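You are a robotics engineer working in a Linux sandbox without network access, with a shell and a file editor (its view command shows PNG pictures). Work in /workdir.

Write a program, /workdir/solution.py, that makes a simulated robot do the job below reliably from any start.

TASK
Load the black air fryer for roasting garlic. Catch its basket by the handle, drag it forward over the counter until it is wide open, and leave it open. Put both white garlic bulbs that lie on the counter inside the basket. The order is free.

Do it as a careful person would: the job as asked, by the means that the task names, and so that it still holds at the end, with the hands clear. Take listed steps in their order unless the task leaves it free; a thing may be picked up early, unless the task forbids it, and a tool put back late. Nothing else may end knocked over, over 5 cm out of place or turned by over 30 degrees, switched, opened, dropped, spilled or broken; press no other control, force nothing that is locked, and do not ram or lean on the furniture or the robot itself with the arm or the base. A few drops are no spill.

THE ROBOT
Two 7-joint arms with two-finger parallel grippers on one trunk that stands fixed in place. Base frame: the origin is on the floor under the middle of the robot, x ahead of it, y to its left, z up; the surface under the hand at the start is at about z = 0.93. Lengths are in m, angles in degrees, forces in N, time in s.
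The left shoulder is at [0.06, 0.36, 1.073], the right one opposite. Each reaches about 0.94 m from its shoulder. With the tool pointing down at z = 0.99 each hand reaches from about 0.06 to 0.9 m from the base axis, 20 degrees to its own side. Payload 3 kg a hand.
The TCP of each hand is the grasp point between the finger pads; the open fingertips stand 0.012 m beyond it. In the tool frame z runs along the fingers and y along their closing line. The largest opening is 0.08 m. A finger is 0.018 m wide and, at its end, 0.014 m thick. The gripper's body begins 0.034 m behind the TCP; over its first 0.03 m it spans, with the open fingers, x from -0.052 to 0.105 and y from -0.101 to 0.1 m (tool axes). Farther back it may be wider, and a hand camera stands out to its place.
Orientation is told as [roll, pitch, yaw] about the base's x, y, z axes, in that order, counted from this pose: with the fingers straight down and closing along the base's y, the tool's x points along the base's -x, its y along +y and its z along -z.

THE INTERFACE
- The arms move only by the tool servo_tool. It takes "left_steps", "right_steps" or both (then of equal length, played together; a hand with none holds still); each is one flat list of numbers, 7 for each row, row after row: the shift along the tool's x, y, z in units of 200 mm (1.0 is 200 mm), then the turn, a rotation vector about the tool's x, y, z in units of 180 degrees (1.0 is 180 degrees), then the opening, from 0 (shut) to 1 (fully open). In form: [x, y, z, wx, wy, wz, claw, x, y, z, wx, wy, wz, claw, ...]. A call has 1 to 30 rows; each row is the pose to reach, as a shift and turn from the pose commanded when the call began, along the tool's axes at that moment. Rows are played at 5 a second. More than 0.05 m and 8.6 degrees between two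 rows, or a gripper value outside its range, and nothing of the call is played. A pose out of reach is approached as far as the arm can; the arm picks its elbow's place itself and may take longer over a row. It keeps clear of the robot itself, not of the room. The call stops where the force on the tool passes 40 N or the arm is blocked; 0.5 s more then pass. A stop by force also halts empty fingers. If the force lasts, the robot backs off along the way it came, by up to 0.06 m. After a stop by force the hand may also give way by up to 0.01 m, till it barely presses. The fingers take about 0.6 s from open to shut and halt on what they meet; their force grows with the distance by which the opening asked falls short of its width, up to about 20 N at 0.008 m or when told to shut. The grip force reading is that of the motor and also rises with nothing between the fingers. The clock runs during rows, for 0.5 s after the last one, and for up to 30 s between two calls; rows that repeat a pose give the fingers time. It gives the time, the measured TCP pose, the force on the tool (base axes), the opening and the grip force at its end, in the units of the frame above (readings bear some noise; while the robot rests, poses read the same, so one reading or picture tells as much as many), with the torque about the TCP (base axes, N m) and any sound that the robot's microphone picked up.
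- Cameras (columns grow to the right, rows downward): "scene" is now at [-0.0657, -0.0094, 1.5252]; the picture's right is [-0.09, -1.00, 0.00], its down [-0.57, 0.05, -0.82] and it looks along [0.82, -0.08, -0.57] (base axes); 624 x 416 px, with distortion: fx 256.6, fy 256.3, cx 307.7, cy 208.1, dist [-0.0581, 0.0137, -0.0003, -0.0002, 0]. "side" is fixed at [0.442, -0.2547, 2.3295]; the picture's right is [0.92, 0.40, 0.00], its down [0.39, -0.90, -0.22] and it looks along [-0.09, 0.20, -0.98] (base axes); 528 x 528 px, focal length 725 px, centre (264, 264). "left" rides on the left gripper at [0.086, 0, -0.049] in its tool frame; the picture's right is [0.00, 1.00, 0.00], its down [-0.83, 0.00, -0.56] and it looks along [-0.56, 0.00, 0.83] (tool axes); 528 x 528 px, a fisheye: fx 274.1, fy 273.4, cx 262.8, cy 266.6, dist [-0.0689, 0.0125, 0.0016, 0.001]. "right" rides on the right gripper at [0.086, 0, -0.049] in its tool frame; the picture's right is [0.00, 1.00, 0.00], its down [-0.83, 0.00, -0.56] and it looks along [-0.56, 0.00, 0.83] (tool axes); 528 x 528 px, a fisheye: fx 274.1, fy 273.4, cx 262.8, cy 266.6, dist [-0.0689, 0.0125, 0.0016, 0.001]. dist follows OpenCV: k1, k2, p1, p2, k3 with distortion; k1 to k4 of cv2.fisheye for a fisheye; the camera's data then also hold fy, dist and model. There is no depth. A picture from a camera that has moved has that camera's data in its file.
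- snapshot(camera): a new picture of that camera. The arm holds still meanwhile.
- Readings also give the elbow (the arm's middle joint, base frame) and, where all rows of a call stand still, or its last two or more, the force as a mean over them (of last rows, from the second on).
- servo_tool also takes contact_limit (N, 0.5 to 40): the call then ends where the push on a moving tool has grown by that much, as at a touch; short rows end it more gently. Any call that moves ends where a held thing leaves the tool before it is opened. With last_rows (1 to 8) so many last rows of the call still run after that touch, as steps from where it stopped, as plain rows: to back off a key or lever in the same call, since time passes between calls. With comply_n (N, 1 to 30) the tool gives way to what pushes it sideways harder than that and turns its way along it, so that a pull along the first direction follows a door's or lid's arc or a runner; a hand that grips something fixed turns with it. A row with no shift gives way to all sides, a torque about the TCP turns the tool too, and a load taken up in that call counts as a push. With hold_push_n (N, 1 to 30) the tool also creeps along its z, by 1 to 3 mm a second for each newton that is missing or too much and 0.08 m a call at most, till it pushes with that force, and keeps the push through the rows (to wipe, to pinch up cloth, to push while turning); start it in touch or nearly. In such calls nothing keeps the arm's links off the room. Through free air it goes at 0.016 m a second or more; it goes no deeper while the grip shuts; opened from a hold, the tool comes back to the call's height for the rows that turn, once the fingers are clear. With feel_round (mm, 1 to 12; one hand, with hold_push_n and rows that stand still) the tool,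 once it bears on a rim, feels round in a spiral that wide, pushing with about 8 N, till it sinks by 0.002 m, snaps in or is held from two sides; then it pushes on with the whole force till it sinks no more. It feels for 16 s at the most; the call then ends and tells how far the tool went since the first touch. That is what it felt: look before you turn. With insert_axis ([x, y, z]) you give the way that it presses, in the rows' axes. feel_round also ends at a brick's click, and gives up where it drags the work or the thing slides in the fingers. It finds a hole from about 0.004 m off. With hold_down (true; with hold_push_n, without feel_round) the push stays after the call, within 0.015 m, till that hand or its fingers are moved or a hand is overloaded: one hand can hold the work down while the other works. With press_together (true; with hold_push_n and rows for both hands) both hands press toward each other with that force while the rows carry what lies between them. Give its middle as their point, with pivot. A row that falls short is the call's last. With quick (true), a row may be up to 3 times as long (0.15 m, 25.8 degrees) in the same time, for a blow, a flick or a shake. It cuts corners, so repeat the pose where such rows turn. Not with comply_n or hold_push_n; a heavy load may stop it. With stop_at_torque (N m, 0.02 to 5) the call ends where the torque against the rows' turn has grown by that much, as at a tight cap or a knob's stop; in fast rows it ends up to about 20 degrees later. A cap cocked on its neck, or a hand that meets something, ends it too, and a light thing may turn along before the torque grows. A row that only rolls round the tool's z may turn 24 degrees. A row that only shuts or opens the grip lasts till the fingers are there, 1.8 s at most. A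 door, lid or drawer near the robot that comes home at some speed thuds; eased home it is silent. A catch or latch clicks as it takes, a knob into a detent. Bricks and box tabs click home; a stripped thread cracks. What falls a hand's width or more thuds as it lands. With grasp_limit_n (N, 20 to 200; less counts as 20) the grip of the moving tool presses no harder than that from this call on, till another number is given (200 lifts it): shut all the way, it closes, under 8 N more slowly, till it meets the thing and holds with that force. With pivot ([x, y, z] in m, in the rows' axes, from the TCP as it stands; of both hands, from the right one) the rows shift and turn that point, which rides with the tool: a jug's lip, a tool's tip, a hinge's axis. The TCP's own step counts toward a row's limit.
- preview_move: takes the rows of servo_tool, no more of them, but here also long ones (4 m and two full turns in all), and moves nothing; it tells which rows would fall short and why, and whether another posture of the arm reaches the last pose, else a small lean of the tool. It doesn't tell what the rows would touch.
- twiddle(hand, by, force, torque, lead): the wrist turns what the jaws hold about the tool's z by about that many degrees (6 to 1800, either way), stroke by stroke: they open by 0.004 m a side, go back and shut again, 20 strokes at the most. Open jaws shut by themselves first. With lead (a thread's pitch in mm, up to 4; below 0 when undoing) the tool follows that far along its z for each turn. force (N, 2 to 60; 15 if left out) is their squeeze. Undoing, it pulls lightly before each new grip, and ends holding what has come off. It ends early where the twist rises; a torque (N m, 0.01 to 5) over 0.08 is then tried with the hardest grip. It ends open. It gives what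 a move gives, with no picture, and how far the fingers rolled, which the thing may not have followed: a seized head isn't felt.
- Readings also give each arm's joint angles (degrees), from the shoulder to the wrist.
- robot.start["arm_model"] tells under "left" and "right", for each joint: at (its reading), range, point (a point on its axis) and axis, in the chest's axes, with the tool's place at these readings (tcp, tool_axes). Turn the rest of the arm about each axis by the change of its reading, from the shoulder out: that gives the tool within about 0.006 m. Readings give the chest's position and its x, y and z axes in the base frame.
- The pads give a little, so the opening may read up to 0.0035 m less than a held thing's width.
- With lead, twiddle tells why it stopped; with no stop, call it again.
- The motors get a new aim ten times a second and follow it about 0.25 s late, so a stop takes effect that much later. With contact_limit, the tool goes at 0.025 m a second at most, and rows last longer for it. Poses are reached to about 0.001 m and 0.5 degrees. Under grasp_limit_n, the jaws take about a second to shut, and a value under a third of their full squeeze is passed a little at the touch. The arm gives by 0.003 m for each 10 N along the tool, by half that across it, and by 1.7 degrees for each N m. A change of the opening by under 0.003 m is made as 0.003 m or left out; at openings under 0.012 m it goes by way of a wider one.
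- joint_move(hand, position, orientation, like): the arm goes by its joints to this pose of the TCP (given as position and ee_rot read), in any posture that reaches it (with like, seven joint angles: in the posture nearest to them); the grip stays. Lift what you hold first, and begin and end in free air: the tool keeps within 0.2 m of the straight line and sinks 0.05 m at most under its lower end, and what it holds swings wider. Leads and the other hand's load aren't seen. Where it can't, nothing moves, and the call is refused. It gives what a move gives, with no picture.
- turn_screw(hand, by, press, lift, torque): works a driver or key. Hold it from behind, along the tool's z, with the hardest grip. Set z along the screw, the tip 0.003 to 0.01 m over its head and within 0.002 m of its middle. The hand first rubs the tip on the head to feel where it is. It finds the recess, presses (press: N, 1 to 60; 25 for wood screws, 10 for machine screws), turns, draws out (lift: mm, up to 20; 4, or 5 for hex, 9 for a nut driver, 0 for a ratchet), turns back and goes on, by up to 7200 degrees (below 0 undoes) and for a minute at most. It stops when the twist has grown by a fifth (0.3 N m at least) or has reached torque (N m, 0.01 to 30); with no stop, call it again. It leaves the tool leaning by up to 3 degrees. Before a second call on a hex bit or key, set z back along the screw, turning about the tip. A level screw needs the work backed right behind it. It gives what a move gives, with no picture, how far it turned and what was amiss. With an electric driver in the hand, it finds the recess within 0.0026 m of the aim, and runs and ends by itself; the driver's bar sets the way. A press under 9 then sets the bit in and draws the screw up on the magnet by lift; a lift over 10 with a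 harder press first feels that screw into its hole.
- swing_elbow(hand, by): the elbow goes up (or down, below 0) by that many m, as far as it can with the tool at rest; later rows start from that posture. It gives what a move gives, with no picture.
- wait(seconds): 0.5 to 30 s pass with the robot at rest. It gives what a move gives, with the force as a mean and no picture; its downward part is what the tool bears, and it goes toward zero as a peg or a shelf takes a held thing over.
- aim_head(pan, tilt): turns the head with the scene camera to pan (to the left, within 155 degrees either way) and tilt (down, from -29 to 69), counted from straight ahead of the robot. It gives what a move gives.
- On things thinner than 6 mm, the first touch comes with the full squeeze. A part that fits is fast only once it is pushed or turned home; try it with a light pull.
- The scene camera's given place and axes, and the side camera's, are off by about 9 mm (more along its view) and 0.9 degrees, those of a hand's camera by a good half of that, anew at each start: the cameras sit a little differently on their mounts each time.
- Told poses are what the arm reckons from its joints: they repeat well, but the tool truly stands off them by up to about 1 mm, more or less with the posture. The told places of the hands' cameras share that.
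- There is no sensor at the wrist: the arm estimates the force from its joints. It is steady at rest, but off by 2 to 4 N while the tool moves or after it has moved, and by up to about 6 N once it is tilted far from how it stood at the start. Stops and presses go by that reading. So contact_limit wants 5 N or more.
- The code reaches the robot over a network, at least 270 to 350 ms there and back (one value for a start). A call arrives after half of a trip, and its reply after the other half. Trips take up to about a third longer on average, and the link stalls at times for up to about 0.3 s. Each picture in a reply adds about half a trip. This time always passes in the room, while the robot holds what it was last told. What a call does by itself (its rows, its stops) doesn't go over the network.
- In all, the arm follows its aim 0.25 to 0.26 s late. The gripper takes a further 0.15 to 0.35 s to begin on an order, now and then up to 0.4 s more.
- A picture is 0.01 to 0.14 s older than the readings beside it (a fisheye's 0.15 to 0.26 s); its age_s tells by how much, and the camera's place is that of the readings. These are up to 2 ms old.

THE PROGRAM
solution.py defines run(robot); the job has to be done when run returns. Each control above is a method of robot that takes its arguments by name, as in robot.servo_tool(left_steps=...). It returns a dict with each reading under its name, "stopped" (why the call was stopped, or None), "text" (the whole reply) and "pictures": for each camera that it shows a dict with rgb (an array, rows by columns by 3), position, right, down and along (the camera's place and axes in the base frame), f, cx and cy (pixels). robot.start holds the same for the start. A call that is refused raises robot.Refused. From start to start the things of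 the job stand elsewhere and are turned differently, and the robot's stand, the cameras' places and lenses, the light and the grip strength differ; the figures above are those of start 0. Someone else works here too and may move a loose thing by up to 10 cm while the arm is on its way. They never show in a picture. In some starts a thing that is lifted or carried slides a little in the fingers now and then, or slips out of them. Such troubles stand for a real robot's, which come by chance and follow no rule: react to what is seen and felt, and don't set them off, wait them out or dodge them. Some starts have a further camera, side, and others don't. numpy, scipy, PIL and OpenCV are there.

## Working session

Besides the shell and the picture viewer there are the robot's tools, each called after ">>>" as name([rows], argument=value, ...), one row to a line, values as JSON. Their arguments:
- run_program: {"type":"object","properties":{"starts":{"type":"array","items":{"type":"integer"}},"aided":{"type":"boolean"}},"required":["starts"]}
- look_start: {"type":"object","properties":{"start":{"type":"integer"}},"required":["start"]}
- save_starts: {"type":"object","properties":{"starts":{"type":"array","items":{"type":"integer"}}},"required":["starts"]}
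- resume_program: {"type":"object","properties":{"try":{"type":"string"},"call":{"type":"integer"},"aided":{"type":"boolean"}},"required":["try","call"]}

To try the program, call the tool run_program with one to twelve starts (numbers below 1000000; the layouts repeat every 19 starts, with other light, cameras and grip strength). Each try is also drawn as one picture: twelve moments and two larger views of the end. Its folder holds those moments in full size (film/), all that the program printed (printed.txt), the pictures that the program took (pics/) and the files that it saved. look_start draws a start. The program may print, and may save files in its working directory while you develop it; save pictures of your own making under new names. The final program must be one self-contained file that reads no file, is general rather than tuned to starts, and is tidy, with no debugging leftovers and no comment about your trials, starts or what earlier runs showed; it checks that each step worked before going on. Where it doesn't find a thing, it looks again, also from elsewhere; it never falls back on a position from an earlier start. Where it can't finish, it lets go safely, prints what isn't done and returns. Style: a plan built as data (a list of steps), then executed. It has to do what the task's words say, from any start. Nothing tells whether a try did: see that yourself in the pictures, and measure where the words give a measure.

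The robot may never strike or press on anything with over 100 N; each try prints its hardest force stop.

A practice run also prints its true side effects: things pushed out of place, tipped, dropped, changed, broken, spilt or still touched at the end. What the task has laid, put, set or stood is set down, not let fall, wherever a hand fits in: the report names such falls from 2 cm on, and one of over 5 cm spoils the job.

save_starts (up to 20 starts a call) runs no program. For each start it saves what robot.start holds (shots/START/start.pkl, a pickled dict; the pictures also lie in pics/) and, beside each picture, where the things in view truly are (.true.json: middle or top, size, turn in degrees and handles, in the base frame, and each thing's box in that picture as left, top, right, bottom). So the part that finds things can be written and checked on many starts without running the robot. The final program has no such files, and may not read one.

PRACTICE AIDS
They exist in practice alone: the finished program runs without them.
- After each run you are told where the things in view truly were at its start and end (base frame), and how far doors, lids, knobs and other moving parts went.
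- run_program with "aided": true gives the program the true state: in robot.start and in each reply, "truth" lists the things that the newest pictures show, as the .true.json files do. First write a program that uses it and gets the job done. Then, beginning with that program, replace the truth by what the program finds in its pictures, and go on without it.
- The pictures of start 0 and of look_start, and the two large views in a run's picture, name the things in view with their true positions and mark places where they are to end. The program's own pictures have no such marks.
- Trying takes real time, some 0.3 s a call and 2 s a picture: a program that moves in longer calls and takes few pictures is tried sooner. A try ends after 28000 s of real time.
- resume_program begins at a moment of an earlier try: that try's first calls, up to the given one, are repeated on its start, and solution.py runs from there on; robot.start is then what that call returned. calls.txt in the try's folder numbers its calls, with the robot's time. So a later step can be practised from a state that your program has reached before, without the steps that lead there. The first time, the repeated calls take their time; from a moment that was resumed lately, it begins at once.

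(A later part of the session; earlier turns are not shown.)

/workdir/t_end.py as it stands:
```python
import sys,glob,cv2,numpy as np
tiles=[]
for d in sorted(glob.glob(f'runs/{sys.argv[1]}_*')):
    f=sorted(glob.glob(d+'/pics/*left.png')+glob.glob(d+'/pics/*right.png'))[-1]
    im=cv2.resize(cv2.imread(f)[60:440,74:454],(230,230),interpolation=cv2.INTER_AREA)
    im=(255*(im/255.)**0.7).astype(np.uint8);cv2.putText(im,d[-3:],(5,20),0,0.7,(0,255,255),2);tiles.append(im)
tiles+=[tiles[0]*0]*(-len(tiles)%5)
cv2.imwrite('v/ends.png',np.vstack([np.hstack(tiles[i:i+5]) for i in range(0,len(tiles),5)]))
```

View /workdir/v/ends.png

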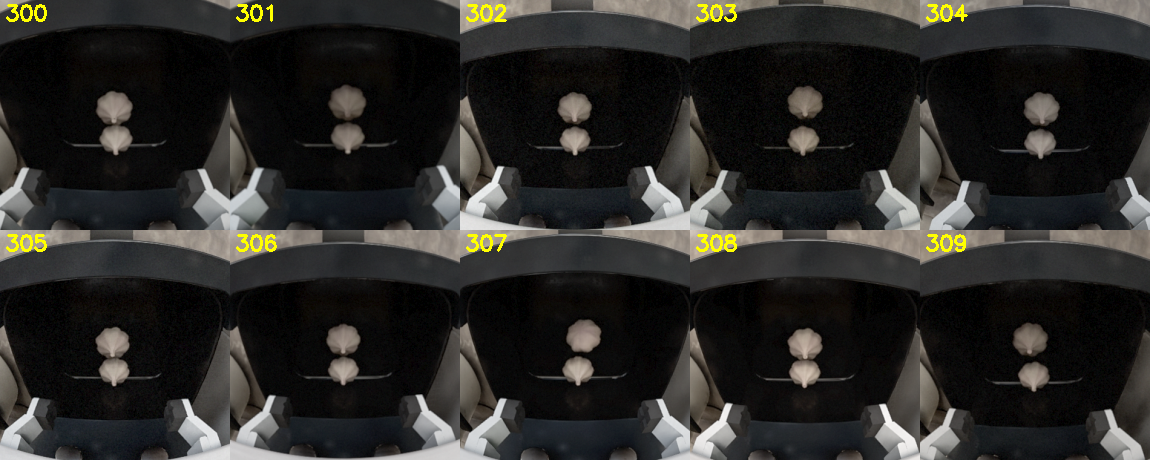

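>>> run_program(starts=[310,311,312,313,314,315,316,317,318])

```text
start 310: the program ran to its end; ended at 369 s after 150 calls; force stops 0; side effects: none; picture: runs/022_start310/film.png
truly, at the start (base frame, m): air fryer basket middle [0.667, 0.05, 1.018], slid to 0.0 (shut 0.0, open 0.195); garlic bulb middle [0.332, 0.197, 0.957], turned 19.0 degrees; garlic bulb middle [0.346, 0.09, 0.957], turned -167.0 degrees; rice cooker lid middle [0.683, -0.33, 1.145], turned -90.0 degrees; microwave time dial middle [0.503, 0.342, 1.087], turned to -0.0 degrees (shut 0.0, open 330.0); air fryer timer dial middle [0.598, 0.005, 1.16], turned to 0.0 degrees (shut 0.0, open 270.0); rice cooker middle [0.683, -0.33, 1.025], turned -90.0 degrees; rice cooker heat dial middle [0.553, -0.33, 0.982], turned to 210.0 degrees (shut 210.0, open 0.0); air fryer temperature dial middle [0.598, 0.095, 1.16], turned to 0.0 degrees (shut 0.0, open 270.0); rice cooker plug middle [0.938, -0.18, 1.13], turned -90.0 degrees; microwave start button middle [0.512, 0.32, 0.979], slid to -0.0 (shut 0.0, open 0.002); microwave stop button middle [0.512, 0.364, 0.979], slid to -0.0 (shut 0.0, open 0.002); rice cooker cord middle [0.876, -0.216, 0.972]; microwave door middle [0.528, 0.586, 1.081], turned to 0.0 degrees (shut 0.0, open 100.0); empanada middle [0.395, -0.403, 0.941], turned 90.0 degrees; air fryer plug middle [0.938, 0.235, 1.2], turned -90.0 degrees
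truly, at the end (base frame, m): air fryer basket middle [0.473, 0.05, 1.018], slid to 0.1942 (shut 0.0, open 0.195); garlic bulb middle [0.621, 0.052, 0.989], turned 15.0 degrees; air fryer basket inside top [0.55, 0.05, 0.962], turned -90.0 degrees; garlic bulb middle [0.556, 0.05, 0.989], turned 180.0 degrees; microwave time dial middle [0.503, 0.342, 1.087], turned to -0.0 degrees (shut 0.0, open 330.0); microwave door middle [0.528, 0.586, 1.081], turned to 0.0 degrees (shut 0.0, open 100.0); empanada middle [0.395, -0.403, 0.941], turned 90.0 degrees; bread roll middle [0.38, 0.63, 0.953]; microwave stop button middle [0.512, 0.364, 0.979], slid to -0.0 (shut 0.0, open 0.002); microwave start button middle [0.512, 0.32, 0.979], slid to -0.0 (shut 0.0, open 0.002); rice cooker heat dial middle [0.553, -0.33, 0.982], turned to 210.0 degrees (shut 210.0, open 0.0); bread roll middle [0.39, 0.74, 0.953]; rice cooker lid middle [0.683, -0.33, 1.145], turned -90.0 degrees
truly, parts that move: air fryer basket slides from 0 (shut) to 195 (open) mm: 0 at the start, 0 to 195 on the way, 194.2 at the end; microwave time dial turns from 0 (shut) to 330 (open) degrees: -0 at the start, -0 to -0 on the way, -0 at the end; air fryer timer dial turns from 0 (shut) to 270 (open) degrees: 0 at the start, 0 to 0 on the way, 0 at the end; rice cooker heat dial turns from 210 (shut) to 0 (open) degrees: 210 at the start, 210 to 210 on the way, 210 at the end; air fryer temperature dial turns from 0 (shut) to 270 (open) degrees: 0 at the start, 0 to 0 on the way, 0 at the end; microwave start button slides from 0 (shut) to 2 (open) mm: -0 at the start, -0 to -0 on the way, -0 at the end; microwave stop button slides from 0 (shut) to 2 (open) mm: -0 at the start, -0 to -0 on the way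, -0 at the end; microwave door turns from 0 (shut) to 100 (open) degrees: 0 at the start, 0 to 0 on the way, 0 at the end
Done: the basket is open, with both bulbs inside.

start 311: the program ran to its end; ended at 305 s after 125 calls; force stops 0; side effects: none; picture: runs/022_start311/film.png
truly, at the start (base frame, m): air fryer basket middle [0.617, 0.0, 1.018], slid to 0.0 (shut 0.0, open 0.195); garlic bulb middle [0.437, -0.186, 0.957], turned -18.0 degrees; garlic bulb middle [0.284, -0.254, 0.957], turned 65.0 degrees; air fryer temperature dial middle [0.548, 0.045, 1.16], turned to 0.0 degrees (shut 0.0, open 270.0); air fryer timer dial middle [0.548, -0.045, 1.16], turned to 0.0 degrees (shut 0.0, open 270.0); microwave time dial middle [0.453, 0.292, 1.087], turned to -0.0 degrees (shut 0.0, open 330.0); rice cooker heat dial middle [0.503, -0.38, 0.982], turned to 210.0 degrees (shut 210.0, open 0.0); rice cooker lid middle [0.633, -0.38, 1.145], turned -90.0 degrees; rice cooker middle [0.633, -0.38, 1.025], turned -90.0 degrees; microwave start button middle [0.462, 0.269, 0.979], slid to -0.0 (shut 0.0, open 0.002); microwave stop button middle [0.462, 0.314, 0.979], slid to -0.0 (shut 0.0, open 0.002); air fryer plug middle [0.888, 0.185, 1.2], turned -90.0 degrees
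truly, at the end (base frame, m): air fryer basket middle [0.423, 0.0, 1.018], slid to 0.1949 (shut 0.0, open 0.195); garlic bulb middle [0.573, 0.0, 0.989], turned -23.0 degrees; air fryer basket inside top [0.5, 0.0, 0.962], turned -90.0 degrees; garlic bulb middle [0.522, -0.002, 0.989], turned 71.0 degrees; microwave door middle [0.478, 0.536, 1.081], turned to 0.0 degrees (shut 0.0, open 100.0); microwave time dial middle [0.453, 0.292, 1.087], turned to -0.0 degrees (shut 0.0, open 330.0); bread roll middle [0.33, 0.58, 0.953]; microwave stop button middle [0.462, 0.314, 0.979], slid to -0.0 (shut 0.0, open 0.002); rice cooker heat dial middle [0.503, -0.38, 0.982], turned to 210.0 degrees (shut 210.0, open 0.0); microwave start button middle [0.462, 0.269, 0.979], slid to -0.0 (shut 0.0, open 0.002); rice cooker lid middle [0.633, -0.38, 1.145], turned -90.0 degrees; empanada middle [0.345, -0.664, 0.941], turned 90.0 degrees; bread roll middle [0.34, 0.69, 0.953]; rice cooker middle [0.633, -0.38, 1.025], turned -90.0 degrees; microwave turntable middle [0.658, 0.528, 0.978], turned to 0.0 degrees (shut 0.0, open 90.0)
truly, parts that move: air fryer basket slides from 0 (shut) to 195 (open) mm: 0 at the start, 0 to 195 on the way, 194.9 at the end; air fryer temperature dial turns from 0 (shut) to 270 (open) degrees: 0 at the start, 0 to 0 on the way, 0 at the end; air fryer timer dial turns from 0 (shut) to 270 (open) degrees: 0 at the start, 0 to 0 on the way, 0 at the end; microwave time dial turns from 0 (shut) to 330 (open) degrees: -0 at the start, -0 to -0 on the way, -0 at the end; rice cooker heat dial turns from 210 (shut) to 0 (open) degrees: 210 at the start, 210 to 210 on the way, 210 at the end; microwave start button slides from 0 (shut) to 2 (open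) mm: -0 at the start, -0 to -0 on the way, -0 at the end; microwave stop button slides from 0 (shut) to 2 (open) mm: -0 at the start, -0 to -0 on the way, -0 at the end; microwave door turns from 0 (shut) to 100 (open) degrees: 0 at the start, 0 to 0 on the way, 0 at the end
Done: the basket is open, with both bulbs inside.

start 312: the program ran to its end; ended at 312 s after 125 calls; force stops 0; side effects: none; picture: runs/022_start312/film.png
truly, at the start (base frame, m): air fryer basket middle [0.667, 0.05, 1.018], slid to 0.0 (shut 0.0, open 0.195); garlic bulb middle [0.422, 0.215, 0.957], turned 72.0 degrees; garlic bulb middle [0.376, -0.169, 0.957], turned 112.0 degrees; microwave time dial middle [0.503, 0.342, 1.087], turned to -0.0 degrees (shut 0.0, open 330.0); air fryer temperature dial middle [0.598, 0.095, 1.16], turned to 0.0 degrees (shut 0.0, open 270.0); air fryer timer dial middle [0.598, 0.005, 1.16], turned to 0.0 degrees (shut 0.0, open 270.0); microwave start button middle [0.512, 0.319, 0.979], slid to -0.0 (shut 0.0, open 0.002); microwave stop button middle [0.512, 0.363, 0.979], slid to -0.0 (shut 0.0, open 0.002); rice cooker lid middle [0.683, -0.33, 1.145], turned -90.0 degrees; rice cooker heat dial middle [0.553, -0.33, 0.982], turned to 210.0 degrees (shut 210.0, open 0.0); empanada middle [0.395, -0.347, 0.941], turned 90.0 degrees; rice cooker middle [0.683, -0.33, 1.025], turned -90.0 degrees; microwave door middle [0.528, 0.586, 1.081], turned to 0.0 degrees (shut 0.0, open 100.0)
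truly, at the end (base frame, m): air fryer basket middle [0.473, 0.05, 1.018], slid to 0.1947 (shut 0.0, open 0.195); garlic bulb middle [0.56, 0.05, 0.989], turned 67.0 degrees; air fryer basket inside top [0.55, 0.05, 0.962], turned -90.0 degrees; garlic bulb middle [0.623, 0.048, 0.989], turned 112.0 degrees; microwave time dial middle [0.503, 0.342, 1.087], turned to -0.0 degrees (shut 0.0, open 330.0); microwave door middle [0.528, 0.586, 1.081], turned to 0.0 degrees (shut 0.0, open 100.0); empanada middle [0.395, -0.347, 0.941], turned 90.0 degrees; bread roll middle [0.38, 0.63, 0.953]; microwave stop button middle [0.512, 0.363, 0.979], slid to -0.0 (shut 0.0, open 0.002); microwave start button middle [0.512, 0.319, 0.979], slid to -0.0 (shut 0.0, open 0.002); rice cooker heat dial middle [0.553, -0.33, 0.982], turned to 210.0 degrees (shut 210.0, open 0.0); bread roll middle [0.39, 0.74, 0.953]; rice cooker lid middle [0.683, -0.33, 1.145], turned -90.0 degrees
truly, parts that move: air fryer basket slides from 0 (shut) to 195 (open) mm: 0 at the start, 0 to 194.9 on the way, 194.7 at the end; microwave time dial turns from 0 (shut) to 330 (open) degrees: -0 at the start, -0 to -0 on the way, -0 at the end; air fryer temperature dial turns from 0 (shut) to 270 (open) degrees: 0 at the start, 0 to 0 on the way, 0 at the end; air fryer timer dial turns from 0 (shut) to 270 (open) degrees: 0 at the start, 0 to 0 on the way, 0 at the end; microwave start button slides from 0 (shut) to 2 (open) mm: -0 at the start, -0 to -0 on the way, -0 at the end; microwave stop button slides from 0 (shut) to 2 (open) mm: -0 at the start, -0 to -0 on the way, -0 at the end; rice cooker heat dial turns from 210 (shut) to 0 (open) degrees: 210 at the start, 210 to 210 on the way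, 210 at the end; microwave door turns from 0 (shut) to 100 (open) degrees: 0 at the start, 0 to 0 on the way, 0 at the end
Done: the basket is open, with both bulbs inside.

start 313: the program ran to its end; ended at 311 s after 127 calls; force stops 0; side effects: none; picture: runs/022_start313/film.png
truly, at the start (base frame, m): air fryer basket middle [0.717, 0.0, 1.018], slid to 0.0 (shut 0.0, open 0.195); garlic bulb middle [0.388, 0.303, 0.957], turned 153.0 degrees; garlic bulb middle [0.499, -0.203, 0.957], turned -167.0 degrees; microwave time dial middle [0.553, 0.292, 1.087], turned to -0.0 degrees (shut 0.0, open 330.0); air fryer temperature dial middle [0.648, 0.045, 1.16], turned to 0.0 degrees (shut 0.0, open 270.0); air fryer timer dial middle [0.648, -0.045, 1.16], turned to 0.0 degrees (shut 0.0, open 270.0); microwave start button middle [0.562, 0.27, 0.979], slid to -0.0 (shut 0.0, open 0.002); microwave stop button middle [0.562, 0.314, 0.979], slid to -0.0 (shut 0.0, open 0.002); rice cooker lid middle [0.733, -0.38, 1.145], turned -90.0 degrees; microwave door middle [0.578, 0.536, 1.081], turned to 0.0 degrees (shut 0.0, open 100.0); rice cooker heat dial middle [0.603, -0.38, 0.982], turned to 210.0 degrees (shut 210.0, open 0.0); air fryer plug middle [0.988, 0.185, 1.2], turned -90.0 degrees; rice cooker middle [0.733, -0.38, 1.025], turned -90.0 degrees; air fryer cord middle [0.952, 0.18, 1.021]; empanada middle [0.41, -0.5, 0.941], turned 90.0 degrees
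truly, at the end (base frame, m): air fryer basket middle [0.523, 0.0, 1.018], slid to 0.1942 (shut 0.0, open 0.195); garlic bulb middle [0.604, 0.001, 0.989], turned 135.0 degrees; air fryer basket inside top [0.6, 0.0, 0.962], turned -90.0 degrees; garlic bulb middle [0.673, 0.0, 0.989], turned -158.0 degrees; empanada middle [0.41, -0.5, 0.941], turned 90.0 degrees; microwave door middle [0.578, 0.536, 1.081], turned to 0.0 degrees (shut 0.0, open 100.0); bread roll middle [0.43, 0.58, 0.953]; microwave time dial middle [0.553, 0.292, 1.087], turned to -0.0 degrees (shut 0.0, open 330.0); microwave stop button middle [0.562, 0.314, 0.979], slid to -0.0 (shut 0.0, open 0.002); bread roll middle [0.44, 0.69, 0.953]; rice cooker heat dial middle [0.603, -0.38, 0.982], turned to 210.0 degrees (shut 210.0, open 0.0); microwave start button middle [0.562, 0.27, 0.979], slid to -0.0 (shut 0.0, open 0.002)
truly, parts that move: air fryer basket slides from 0 (shut) to 195 (open) mm: 0 at the start, 0 to 194.9 on the way, 194.2 at the end; microwave time dial turns from 0 (shut) to 330 (open) degrees: -0 at the start, -0 to -0 on the way, -0 at the end; air fryer temperature dial turns from 0 (shut) to 270 (open) degrees: 0 at the start, 0 to 0 on the way, 0 at the end; air fryer timer dial turns from 0 (shut) to 270 (open) degrees: 0 at the start, 0 to 0 on the way, 0 at the end; microwave start button slides from 0 (shut) to 2 (open) mm: -0 at the start, -0 to -0 on the way, -0 at the end; microwave stop button slides from 0 (shut) to 2 (open) mm: -0 at the start, -0 to -0 on the way, -0 at the end; microwave door turns from 0 (shut) to 100 (open) degrees: 0 at the start, 0 to 0 on the way, 0 at the end; rice cooker heat dial turns from 210 (shut) to 0 (open) degrees: 210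 at the start, 210 to 210 on the way, 210 at the end
Done: the basket is open, with both bulbs inside.

start 314: the program ran to its end; ended at 321 s after 128 calls; force stops 0; side effects: none; picture: runs/022_start314/film.png
truly, at the start (base frame, m): air fryer basket middle [0.667, 0.1, 1.018], slid to 0.0 (shut 0.0, open 0.195); garlic bulb middle [0.37, -0.098, 0.957], turned 3.0 degrees; garlic bulb middle [0.497, -0.202, 0.957], turned -90.0 degrees; air fryer temperature dial middle [0.598, 0.145, 1.16], turned to 0.0 degrees (shut 0.0, open 270.0); air fryer timer dial middle [0.598, 0.055, 1.16], turned to 0.0 degrees (shut 0.0, open 270.0); microwave time dial middle [0.502, 0.392, 1.087], turned to -0.0 degrees (shut 0.0, open 330.0); rice cooker lid middle [0.683, -0.28, 1.145], turned -90.0 degrees; rice cooker heat dial middle [0.553, -0.28, 0.982], turned to 210.0 degrees (shut 210.0, open 0.0); microwave start button middle [0.512, 0.37, 0.979], slid to -0.0 (shut 0.0, open 0.002); microwave stop button middle [0.512, 0.414, 0.979], slid to -0.0 (shut 0.0, open 0.002); rice cooker middle [0.683, -0.28, 1.025], turned -90.0 degrees
truly, at the end (base frame, m): air fryer basket middle [0.473, 0.1, 1.018], slid to 0.1949 (shut 0.0, open 0.195); garlic bulb middle [0.62, 0.102, 0.989], turned 14.0 degrees; air fryer basket inside top [0.55, 0.1, 0.962], turned -90.0 degrees; garlic bulb middle [0.548, 0.099, 0.989], turned -88.0 degrees; microwave time dial middle [0.502, 0.392, 1.087], turned to -0.0 degrees (shut 0.0, open 330.0); empanada middle [0.396, -0.556, 0.941], turned 90.0 degrees; microwave stop button middle [0.512, 0.414, 0.979], slid to -0.0 (shut 0.0, open 0.002); microwave door middle [0.528, 0.636, 1.081],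 turned to 0.0 degrees (shut 0.0, open 100.0); microwave start button middle [0.512, 0.37, 0.979], slid to -0.0 (shut 0.0, open 0.002); bread roll middle [0.38, 0.68, 0.953]; rice cooker heat dial middle [0.553, -0.28, 0.982], turned to 210.0 degrees (shut 210.0, open 0.0); rice cooker lid middle [0.683, -0.28, 1.145], turned -90.0 degrees; air fryer temperature dial middle [0.598, 0.145, 1.16], turned to 0.0 degrees (shut 0.0, open 270.0); bread roll middle [0.39, 0.79, 0.953]
truly, parts that move: air fryer basket slides from 0 (shut) to 195 (open) mm: 0 at the start, 0 to 195 on the way, 194.9 at the end; air fryer temperature dial turns from 0 (shut) to 270 (open) degrees: 0 at the start, 0 to 0 on the way, 0 at the end; air fryer timer dial turns from 0 (shut) to 270 (open) degrees: 0 at the start, 0 to 0 on the way, 0 at the end; microwave time dial turns from 0 (shut) to 330 (open) degrees: -0 at the start, -0 to -0 on the way, -0 at the end; rice cooker heat dial turns from 210 (shut) to 0 (open) degrees: 210 at the start, 210 to 210 on the way, 210 at the end; microwave start button slides from 0 (shut) to 2 (open) mm: -0 at the start, -0 to -0 on the way, -0 at the end; microwave stop button slides from 0 (shut) to 2 (open) mm: -0 at the start, -0 to -0 on the way, -0 at the end; microwave door turns from 0 (shut) to 100 (open) degrees: 0 at the start, 0 to 0 on the way, 0 at the end
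Done: the basket is open, with both bulbs inside.

start 315: the program ran to its end; ended at 272 s after 106 calls; force stops 0; side effects: none; picture: runs/022_start315/film.png
truly, at the start (base frame, m): air fryer basket middle [0.717, 0.05, 1.018], slid to 0.0 (shut 0.0, open 0.195); garlic bulb middle [0.435, -0.181, 0.957], turned -171.0 degrees; garlic bulb middle [0.383, -0.353, 0.957], turned -49.0 degrees; rice cooker lid middle [0.733, -0.33, 1.145], turned -90.0 degrees; air fryer temperature dial middle [0.648, 0.095, 1.16], turned to 0.0 degrees (shut 0.0, open 270.0); air fryer timer dial middle [0.648, 0.005, 1.16], turned to 0.0 degrees (shut 0.0, open 270.0); microwave time dial middle [0.553, 0.342, 1.087], turned to -0.0 degrees (shut 0.0, open 330.0); rice cooker heat dial middle [0.603, -0.33, 0.982], turned to 210.0 degrees (shut 210.0, open 0.0); rice cooker middle [0.733, -0.33, 1.025], turned -90.0 degrees; microwave start button middle [0.562, 0.319, 0.979], slid to -0.0 (shut 0.0, open 0.002); microwave stop button middle [0.562, 0.363, 0.979], slid to -0.0 (shut 0.0, open 0.002); rice cooker plug middle [0.988, -0.18, 1.13], turned -90.0 degrees; rice cooker cord middle [0.926, -0.216, 0.972]; empanada middle [0.445, -0.6, 0.941], turned 90.0 degrees
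truly, at the end (base frame, m): air fryer basket middle [0.523, 0.05, 1.018], slid to 0.1948 (shut 0.0, open 0.195); garlic bulb middle [0.672, 0.046, 0.989], turned 163.0 degrees; air fryer basket inside top [0.6, 0.05, 0.962], turned -90.0 degrees; garlic bulb middle [0.611, 0.05, 0.989], turned -54.0 degrees; microwave time dial middle [0.553, 0.342, 1.087], turned to -0.0 degrees (shut 0.0, open 330.0); microwave door middle [0.578, 0.586, 1.081], turned to 0.0 degrees (shut 0.0, open 100.0); bread roll middle [0.43, 0.63, 0.953]; empanada middle [0.445, -0.6, 0.941], turned 90.0 degrees; microwave stop button middle [0.562, 0.363, 0.979], slid to -0.0 (shut 0.0, open 0.002); microwave start button middle [0.562, 0.319, 0.979], slid to -0.0 (shut 0.0, open 0.002); rice cooker heat dial middle [0.603, -0.33, 0.982], turned to 210.0 degrees (shut 210.0, open 0.0); bread roll middle [0.44, 0.74, 0.953]
truly, parts that move: air fryer basket slides from 0 (shut) to 195 (open) mm: 0 at the start, 0 to 195 on the way, 194.8 at the end; air fryer temperature dial turns from 0 (shut) to 270 (open) degrees: 0 at the start, 0 to 0 on the way, 0 at the end; air fryer timer dial turns from 0 (shut) to 270 (open) degrees: 0 at the start, 0 to 0 on the way, 0 at the end; microwave time dial turns from 0 (shut) to 330 (open) degrees: -0 at the start, -0 to -0 on the way, -0 at the end; rice cooker heat dial turns from 210 (shut) to 0 (open) degrees: 210 at the start, 210 to 210 on the way, 210 at the end; microwave start button slides from 0 (shut) to 2 (open) mm: -0 at the start, -0 to -0 on the way, -0 at the end; microwave stop button slides from 0 (shut) to 2 (open) mm: -0 at the start, -0 to -0 on the way, -0 at the end; microwave door turns from 0 (shut) to 100 (open) degrees: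 0 at the start, 0 to 0 on the way, 0 at the end
Done: the basket is open, with both bulbs inside.

start 316: the program ran to its end; ended at 326 s after 146 calls; force stops 0; side effects: none; picture: runs/022_start316/film.png
truly, at the start (base frame, m): air fryer basket middle [0.667, 0.0, 1.018], slid to 0.0 (shut 0.0, open 0.195); garlic bulb middle [0.369, 0.265, 0.957], turned -18.0 degrees; garlic bulb middle [0.451, -0.126, 0.957], turned 108.0 degrees; air fryer timer dial middle [0.598, -0.045, 1.16], turned to 0.0 degrees (shut 0.0, open 270.0); microwave time dial middle [0.503, 0.292, 1.087], turned to -0.0 degrees (shut 0.0, open 330.0); air fryer temperature dial middle [0.598, 0.045, 1.16], turned to 0.0 degrees (shut 0.0, open 270.0); microwave start button middle [0.512, 0.27, 0.979], slid to -0.0 (shut 0.0, open 0.002); microwave stop button middle [0.512, 0.314, 0.979], slid to -0.0 (shut 0.0, open 0.002); rice cooker lid middle [0.683, -0.38, 1.145], turned -90.0 degrees; microwave door middle [0.528, 0.536, 1.081], turned to 0.0 degrees (shut 0.0, open 100.0); rice cooker heat dial middle [0.553, -0.38, 0.982], turned to 210.0 degrees (shut 210.0, open 0.0); rice cooker middle [0.683, -0.38, 1.025], turned -90.0 degrees; air fryer plug middle [0.938, 0.185, 1.2], turned -90.0 degrees; microwave turntable middle [0.708, 0.528, 0.978], turned to 0.0 degrees (shut 0.0, open 90.0); air fryer cord middle [0.902, 0.18, 1.021]; empanada middle [0.455, -0.5, 0.941], turned 90.0 degrees
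truly, at the end (base frame, m): air fryer basket middle [0.473, 0.0, 1.018], slid to 0.1948 (shut 0.0, open 0.195); garlic bulb middle [0.623, 0.002, 0.989], turned -23.0 degrees; air fryer basket inside top [0.55, 0.0, 0.962], turned -90.0 degrees; garlic bulb middle [0.551, 0.0, 0.987], turned 88.0 degrees; microwave door middle [0.528, 0.536, 1.081], turned to 0.0 degrees (shut 0.0, open 100.0); microwave time dial middle [0.503, 0.292, 1.087], turned to -0.0 degrees (shut 0.0, open 330.0); bread roll middle [0.38, 0.58, 0.953]; empanada middle [0.455, -0.5, 0.941], turned 90.0 degrees; microwave stop button middle [0.512, 0.314, 0.979], slid to -0.0 (shut 0.0, open 0.002); rice cooker heat dial middle [0.553, -0.38, 0.982], turned to 210.0 degrees (shut 210.0, open 0.0); microwave start button middle [0.512, 0.27, 0.979], slid to -0.0 (shut 0.0, open 0.002); bread roll middle [0.39, 0.69, 0.953]; rice cooker lid middle [0.683, -0.38, 1.145], turned -90.0 degrees; rice cooker middle [0.683, -0.38, 1.025], turned -90.0 degrees
truly, parts that move: air fryer basket slides from 0 (shut) to 195 (open) mm: 0 at the start, 0 to 195 on the way, 194.8 at the end; air fryer timer dial turns from 0 (shut) to 270 (open) degrees: 0 at the start, 0 to 0 on the way, 0 at the end; microwave time dial turns from 0 (shut) to 330 (open) degrees: -0 at the start, -0 to -0 on the way, -0 at the end; air fryer temperature dial turns from 0 (shut) to 270 (open) degrees: 0 at the start, 0 to 0 on the way, 0 at the end; microwave start button slides from 0 (shut) to 2 (open) mm: -0 at the start, -0 to -0 on the way, -0 at the end; microwave stop button slides from 0 (shut) to 2 (open) mm: -0 at the start, -0 to -0 on the way, -0 at the end; microwave door turns from 0 (shut) to 100 (open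) degrees: 0 at the start, 0 to 0 on the way, 0 at the end; rice cooker heat dial turns from 210 (shut) to 0 (open) degrees: 210 at the start, 210 to 210 on the way, 210 at the end
Setback: stopped in row 4 (right hand): the held thing left the tool
Done: the basket is open, with both bulbs inside.

start 317: the program ran to its end; ended at 314 s after 125 calls; force stops 0; side effects: none; picture: runs/022_start317/film.png
truly, at the start (base frame, m): air fryer basket middle [0.667, 0.05, 1.018], slid to 0.0 (shut 0.0, open 0.195); garlic bulb middle [0.33, -0.058, 0.957], turned 125.0 degrees; garlic bulb middle [0.326, -0.296, 0.957], turned 92.0 degrees; air fryer temperature dial middle [0.598, 0.095, 1.16], turned to 0.0 degrees (shut 0.0, open 270.0); microwave time dial middle [0.503, 0.342, 1.087], turned to -0.0 degrees (shut 0.0, open 330.0); air fryer timer dial middle [0.598, 0.005, 1.16], turned to 0.0 degrees (shut 0.0, open 270.0); microwave start button middle [0.512, 0.319, 0.979], slid to -0.0 (shut 0.0, open 0.002); microwave stop button middle [0.512, 0.363, 0.979], slid to -0.0 (shut 0.0, open 0.002); rice cooker lid middle [0.683, -0.33, 1.145], turned -90.0 degrees; rice cooker heat dial middle [0.553, -0.33, 0.982], turned to 210.0 degrees (shut 210.0, open 0.0); rice cooker middle [0.683, -0.33, 1.025], turned -90.0 degrees; microwave door middle [0.528, 0.586, 1.081], turned to 0.0 degrees (shut 0.0, open 100.0); empanada middle [0.395, -0.563, 0.941], turned 90.0 degrees; air fryer plug middle [0.938, 0.235, 1.2], turned -90.0 degrees; air fryer cord middle [0.902, 0.229, 1.021]
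truly, at the end (base frame, m): air fryer basket middle [0.473, 0.05, 1.018], slid to 0.1948 (shut 0.0, open 0.195); garlic bulb middle [0.622, 0.049, 0.989], turned 111.0 degrees; air fryer basket inside top [0.55, 0.05, 0.962], turned -90.0 degrees; garlic bulb middle [0.571, 0.05, 0.989], turned 106.0 degrees; microwave time dial middle [0.503, 0.342, 1.087], turned to -0.0 degrees (shut 0.0, open 330.0); microwave door middle [0.528, 0.586, 1.081], turned to 0.0 degrees (shut 0.0, open 100.0); empanada middle [0.395, -0.563, 0.941], turned 90.0 degrees; bread roll middle [0.38, 0.63, 0.953]; microwave stop button middle [0.512, 0.363, 0.979], slid to -0.0 (shut 0.0, open 0.002); microwave start button middle [0.512, 0.319, 0.979], slid to -0.0 (shut 0.0, open 0.002); rice cooker heat dial middle [0.553, -0.33, 0.982], turned to 210.0 degrees (shut 210.0, open 0.0); bread roll middle [0.39, 0.74, 0.953]; rice cooker lid middle [0.683, -0.33, 1.145], turned -90.0 degrees
truly, parts that move: air fryer basket slides from 0 (shut) to 195 (open) mm: 0 at the start, 0 to 194.8 on the way, 194.8 at the end; air fryer temperature dial turns from 0 (shut) to 270 (open) degrees: 0 at the start, 0 to 0 on the way, 0 at the end; microwave time dial turns from 0 (shut) to 330 (open) degrees: -0 at the start, -0 to -0 on the way, -0 at the end; air fryer timer dial turns from 0 (shut) to 270 (open) degrees: 0 at the start, 0 to 0 on the way, 0 at the end; microwave start button slides from 0 (shut) to 2 (open) mm: -0 at the start, -0 to -0 on the way, -0 at the end; microwave stop button slides from 0 (shut) to 2 (open) mm: -0 at the start, -0 to -0 on the way, -0 at the end; rice cooker heat dial turns from 210 (shut) to 0 (open) degrees: 210 at the start, 210 to 210 on the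 way, 210 at the end; microwave door turns from 0 (shut) to 100 (open) degrees: 0 at the start, 0 to 0 on the way, 0 at the end
Done: the basket is open, with both bulbs inside.

start 318: the program ran to its end; ended at 315 s after 127 calls; force stops 0; side effects: none; picture: runs/022_start318/film.png
truly, at the start (base frame, m): air fryer basket middle [0.617, 0.05, 1.018], slid to 0.0 (shut 0.0, open 0.195); garlic bulb middle [0.352, -0.091, 0.957], turned 154.0 degrees; garlic bulb middle [0.28, -0.284, 0.957], turned -171.0 degrees; air fryer temperature dial middle [0.548, 0.095, 1.16], turned to 0.0 degrees (shut 0.0, open 270.0); air fryer timer dial middle [0.548, 0.005, 1.16], turned to 0.0 degrees (shut 0.0, open 270.0); rice cooker lid middle [0.633, -0.33, 1.145], turned -90.0 degrees; rice cooker heat dial middle [0.503, -0.33, 0.982], turned to 210.0 degrees (shut 210.0, open 0.0); microwave time dial middle [0.453, 0.342, 1.087], turned to -0.0 degrees (shut 0.0, open 330.0); rice cooker middle [0.633, -0.33, 1.025], turned -90.0 degrees; microwave start button middle [0.462, 0.319, 0.979], slid to -0.0 (shut 0.0, open 0.002); microwave stop button middle [0.462, 0.363, 0.979], slid to -0.0 (shut 0.0, open 0.002); rice cooker plug middle [0.888, -0.18, 1.13], turned -90.0 degrees
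truly, at the end (base frame, m): air fryer basket middle [0.423, 0.05, 1.018], slid to 0.1949 (shut 0.0, open 0.195); garlic bulb middle [0.573, 0.05, 0.989], turned 158.0 degrees; air fryer basket inside top [0.5, 0.05, 0.962], turned -90.0 degrees; garlic bulb middle [0.521, 0.05, 0.989], turned 170.0 degrees; microwave time dial middle [0.453, 0.342, 1.087], turned to -0.0 degrees (shut 0.0, open 330.0); microwave door middle [0.478, 0.586, 1.081], turned to 0.0 degrees (shut 0.0, open 100.0); microwave stop button middle [0.462, 0.363, 0.979], slid to -0.0 (shut 0.0, open 0.002); microwave start button middle [0.462, 0.319, 0.979], slid to -0.0 (shut 0.0, open 0.002); empanada middle [0.345, -0.6, 0.941], turned 90.0 degrees; bread roll middle [0.33, 0.63, 0.953]; rice cooker heat dial middle [0.503, -0.33, 0.982], turned to 210.0 degrees (shut 210.0, open 0.0); rice cooker lid middle [0.633, -0.33, 1.145], turned -90.0 degrees; rice cooker middle [0.633, -0.33, 1.025], turned -90.0 degrees; air fryer temperature dial middle [0.548, 0.095, 1.16], turned to 0.0 degrees (shut 0.0, open 270.0); microwave turntable middle [0.658, 0.577, 0.978], turned to 0.0 degrees (shut 0.0, open 90.0)
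truly, parts that move: air fryer basket slides from 0 (shut) to 195 (open) mm: 0 at the start, 0 to 195 on the way, 194.9 at the end; air fryer temperature dial turns from 0 (shut) to 270 (open) degrees: 0 at the start, 0 to 0 on the way, 0 at the end; air fryer timer dial turns from 0 (shut) to 270 (open) degrees: 0 at the start, 0 to 0 on the way, 0 at the end; rice cooker heat dial turns from 210 (shut) to 0 (open) degrees: 210 at the start, 210 to 210 on the way, 210 at the end; microwave time dial turns from 0 (shut) to 330 (open) degrees: -0 at the start, -0 to -0 on the way, -0 at the end; microwave start button slides from 0 (shut) to 2 (open) mm: -0 at the start, -0 to -0 on the way, -0 at the end; microwave stop button slides from 0 (shut) to 2 (open) mm: -0 at the start, -0 to -0 on the way, -0 at the end; microwave door turns from 0 (shut) to 100 (open) degrees: 0 at the start, 0 to 0 on the way, 0 at the end
Done: the basket is open, with both bulbs inside.
```

```bash
cd /workdir && md5sum solution.py && wc -l solution.py && python3 -m py_compile solution.py && echo compiled; grep -nE "open\(|np\.load|pickle|imread|imwrite|truth|DBG" solution.py; python3 t_end.py 022; ls -la v/ends.png
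```

```text
af5bb9290a0603fd297f8999cbc7603f  solution.py
886 solution.py
compiled
618:        if self.is_open() and len(self.loose) + len(self.inside) != 2:
656:    def is_open(self):
662:        if self.is_open():
-rw-r--r-- 1 agent agent 674245 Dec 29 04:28 v/ends.png
```

View /workdir/v/ends.png

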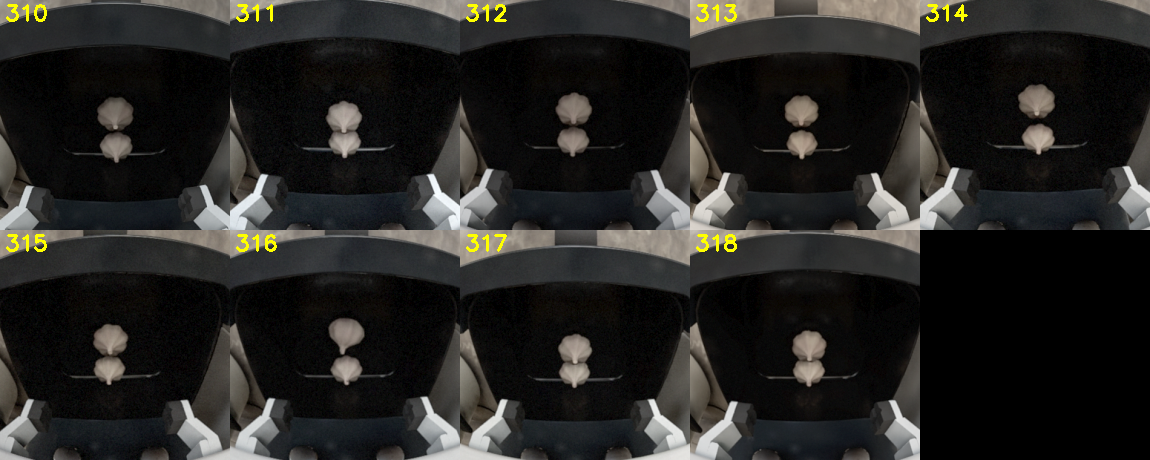

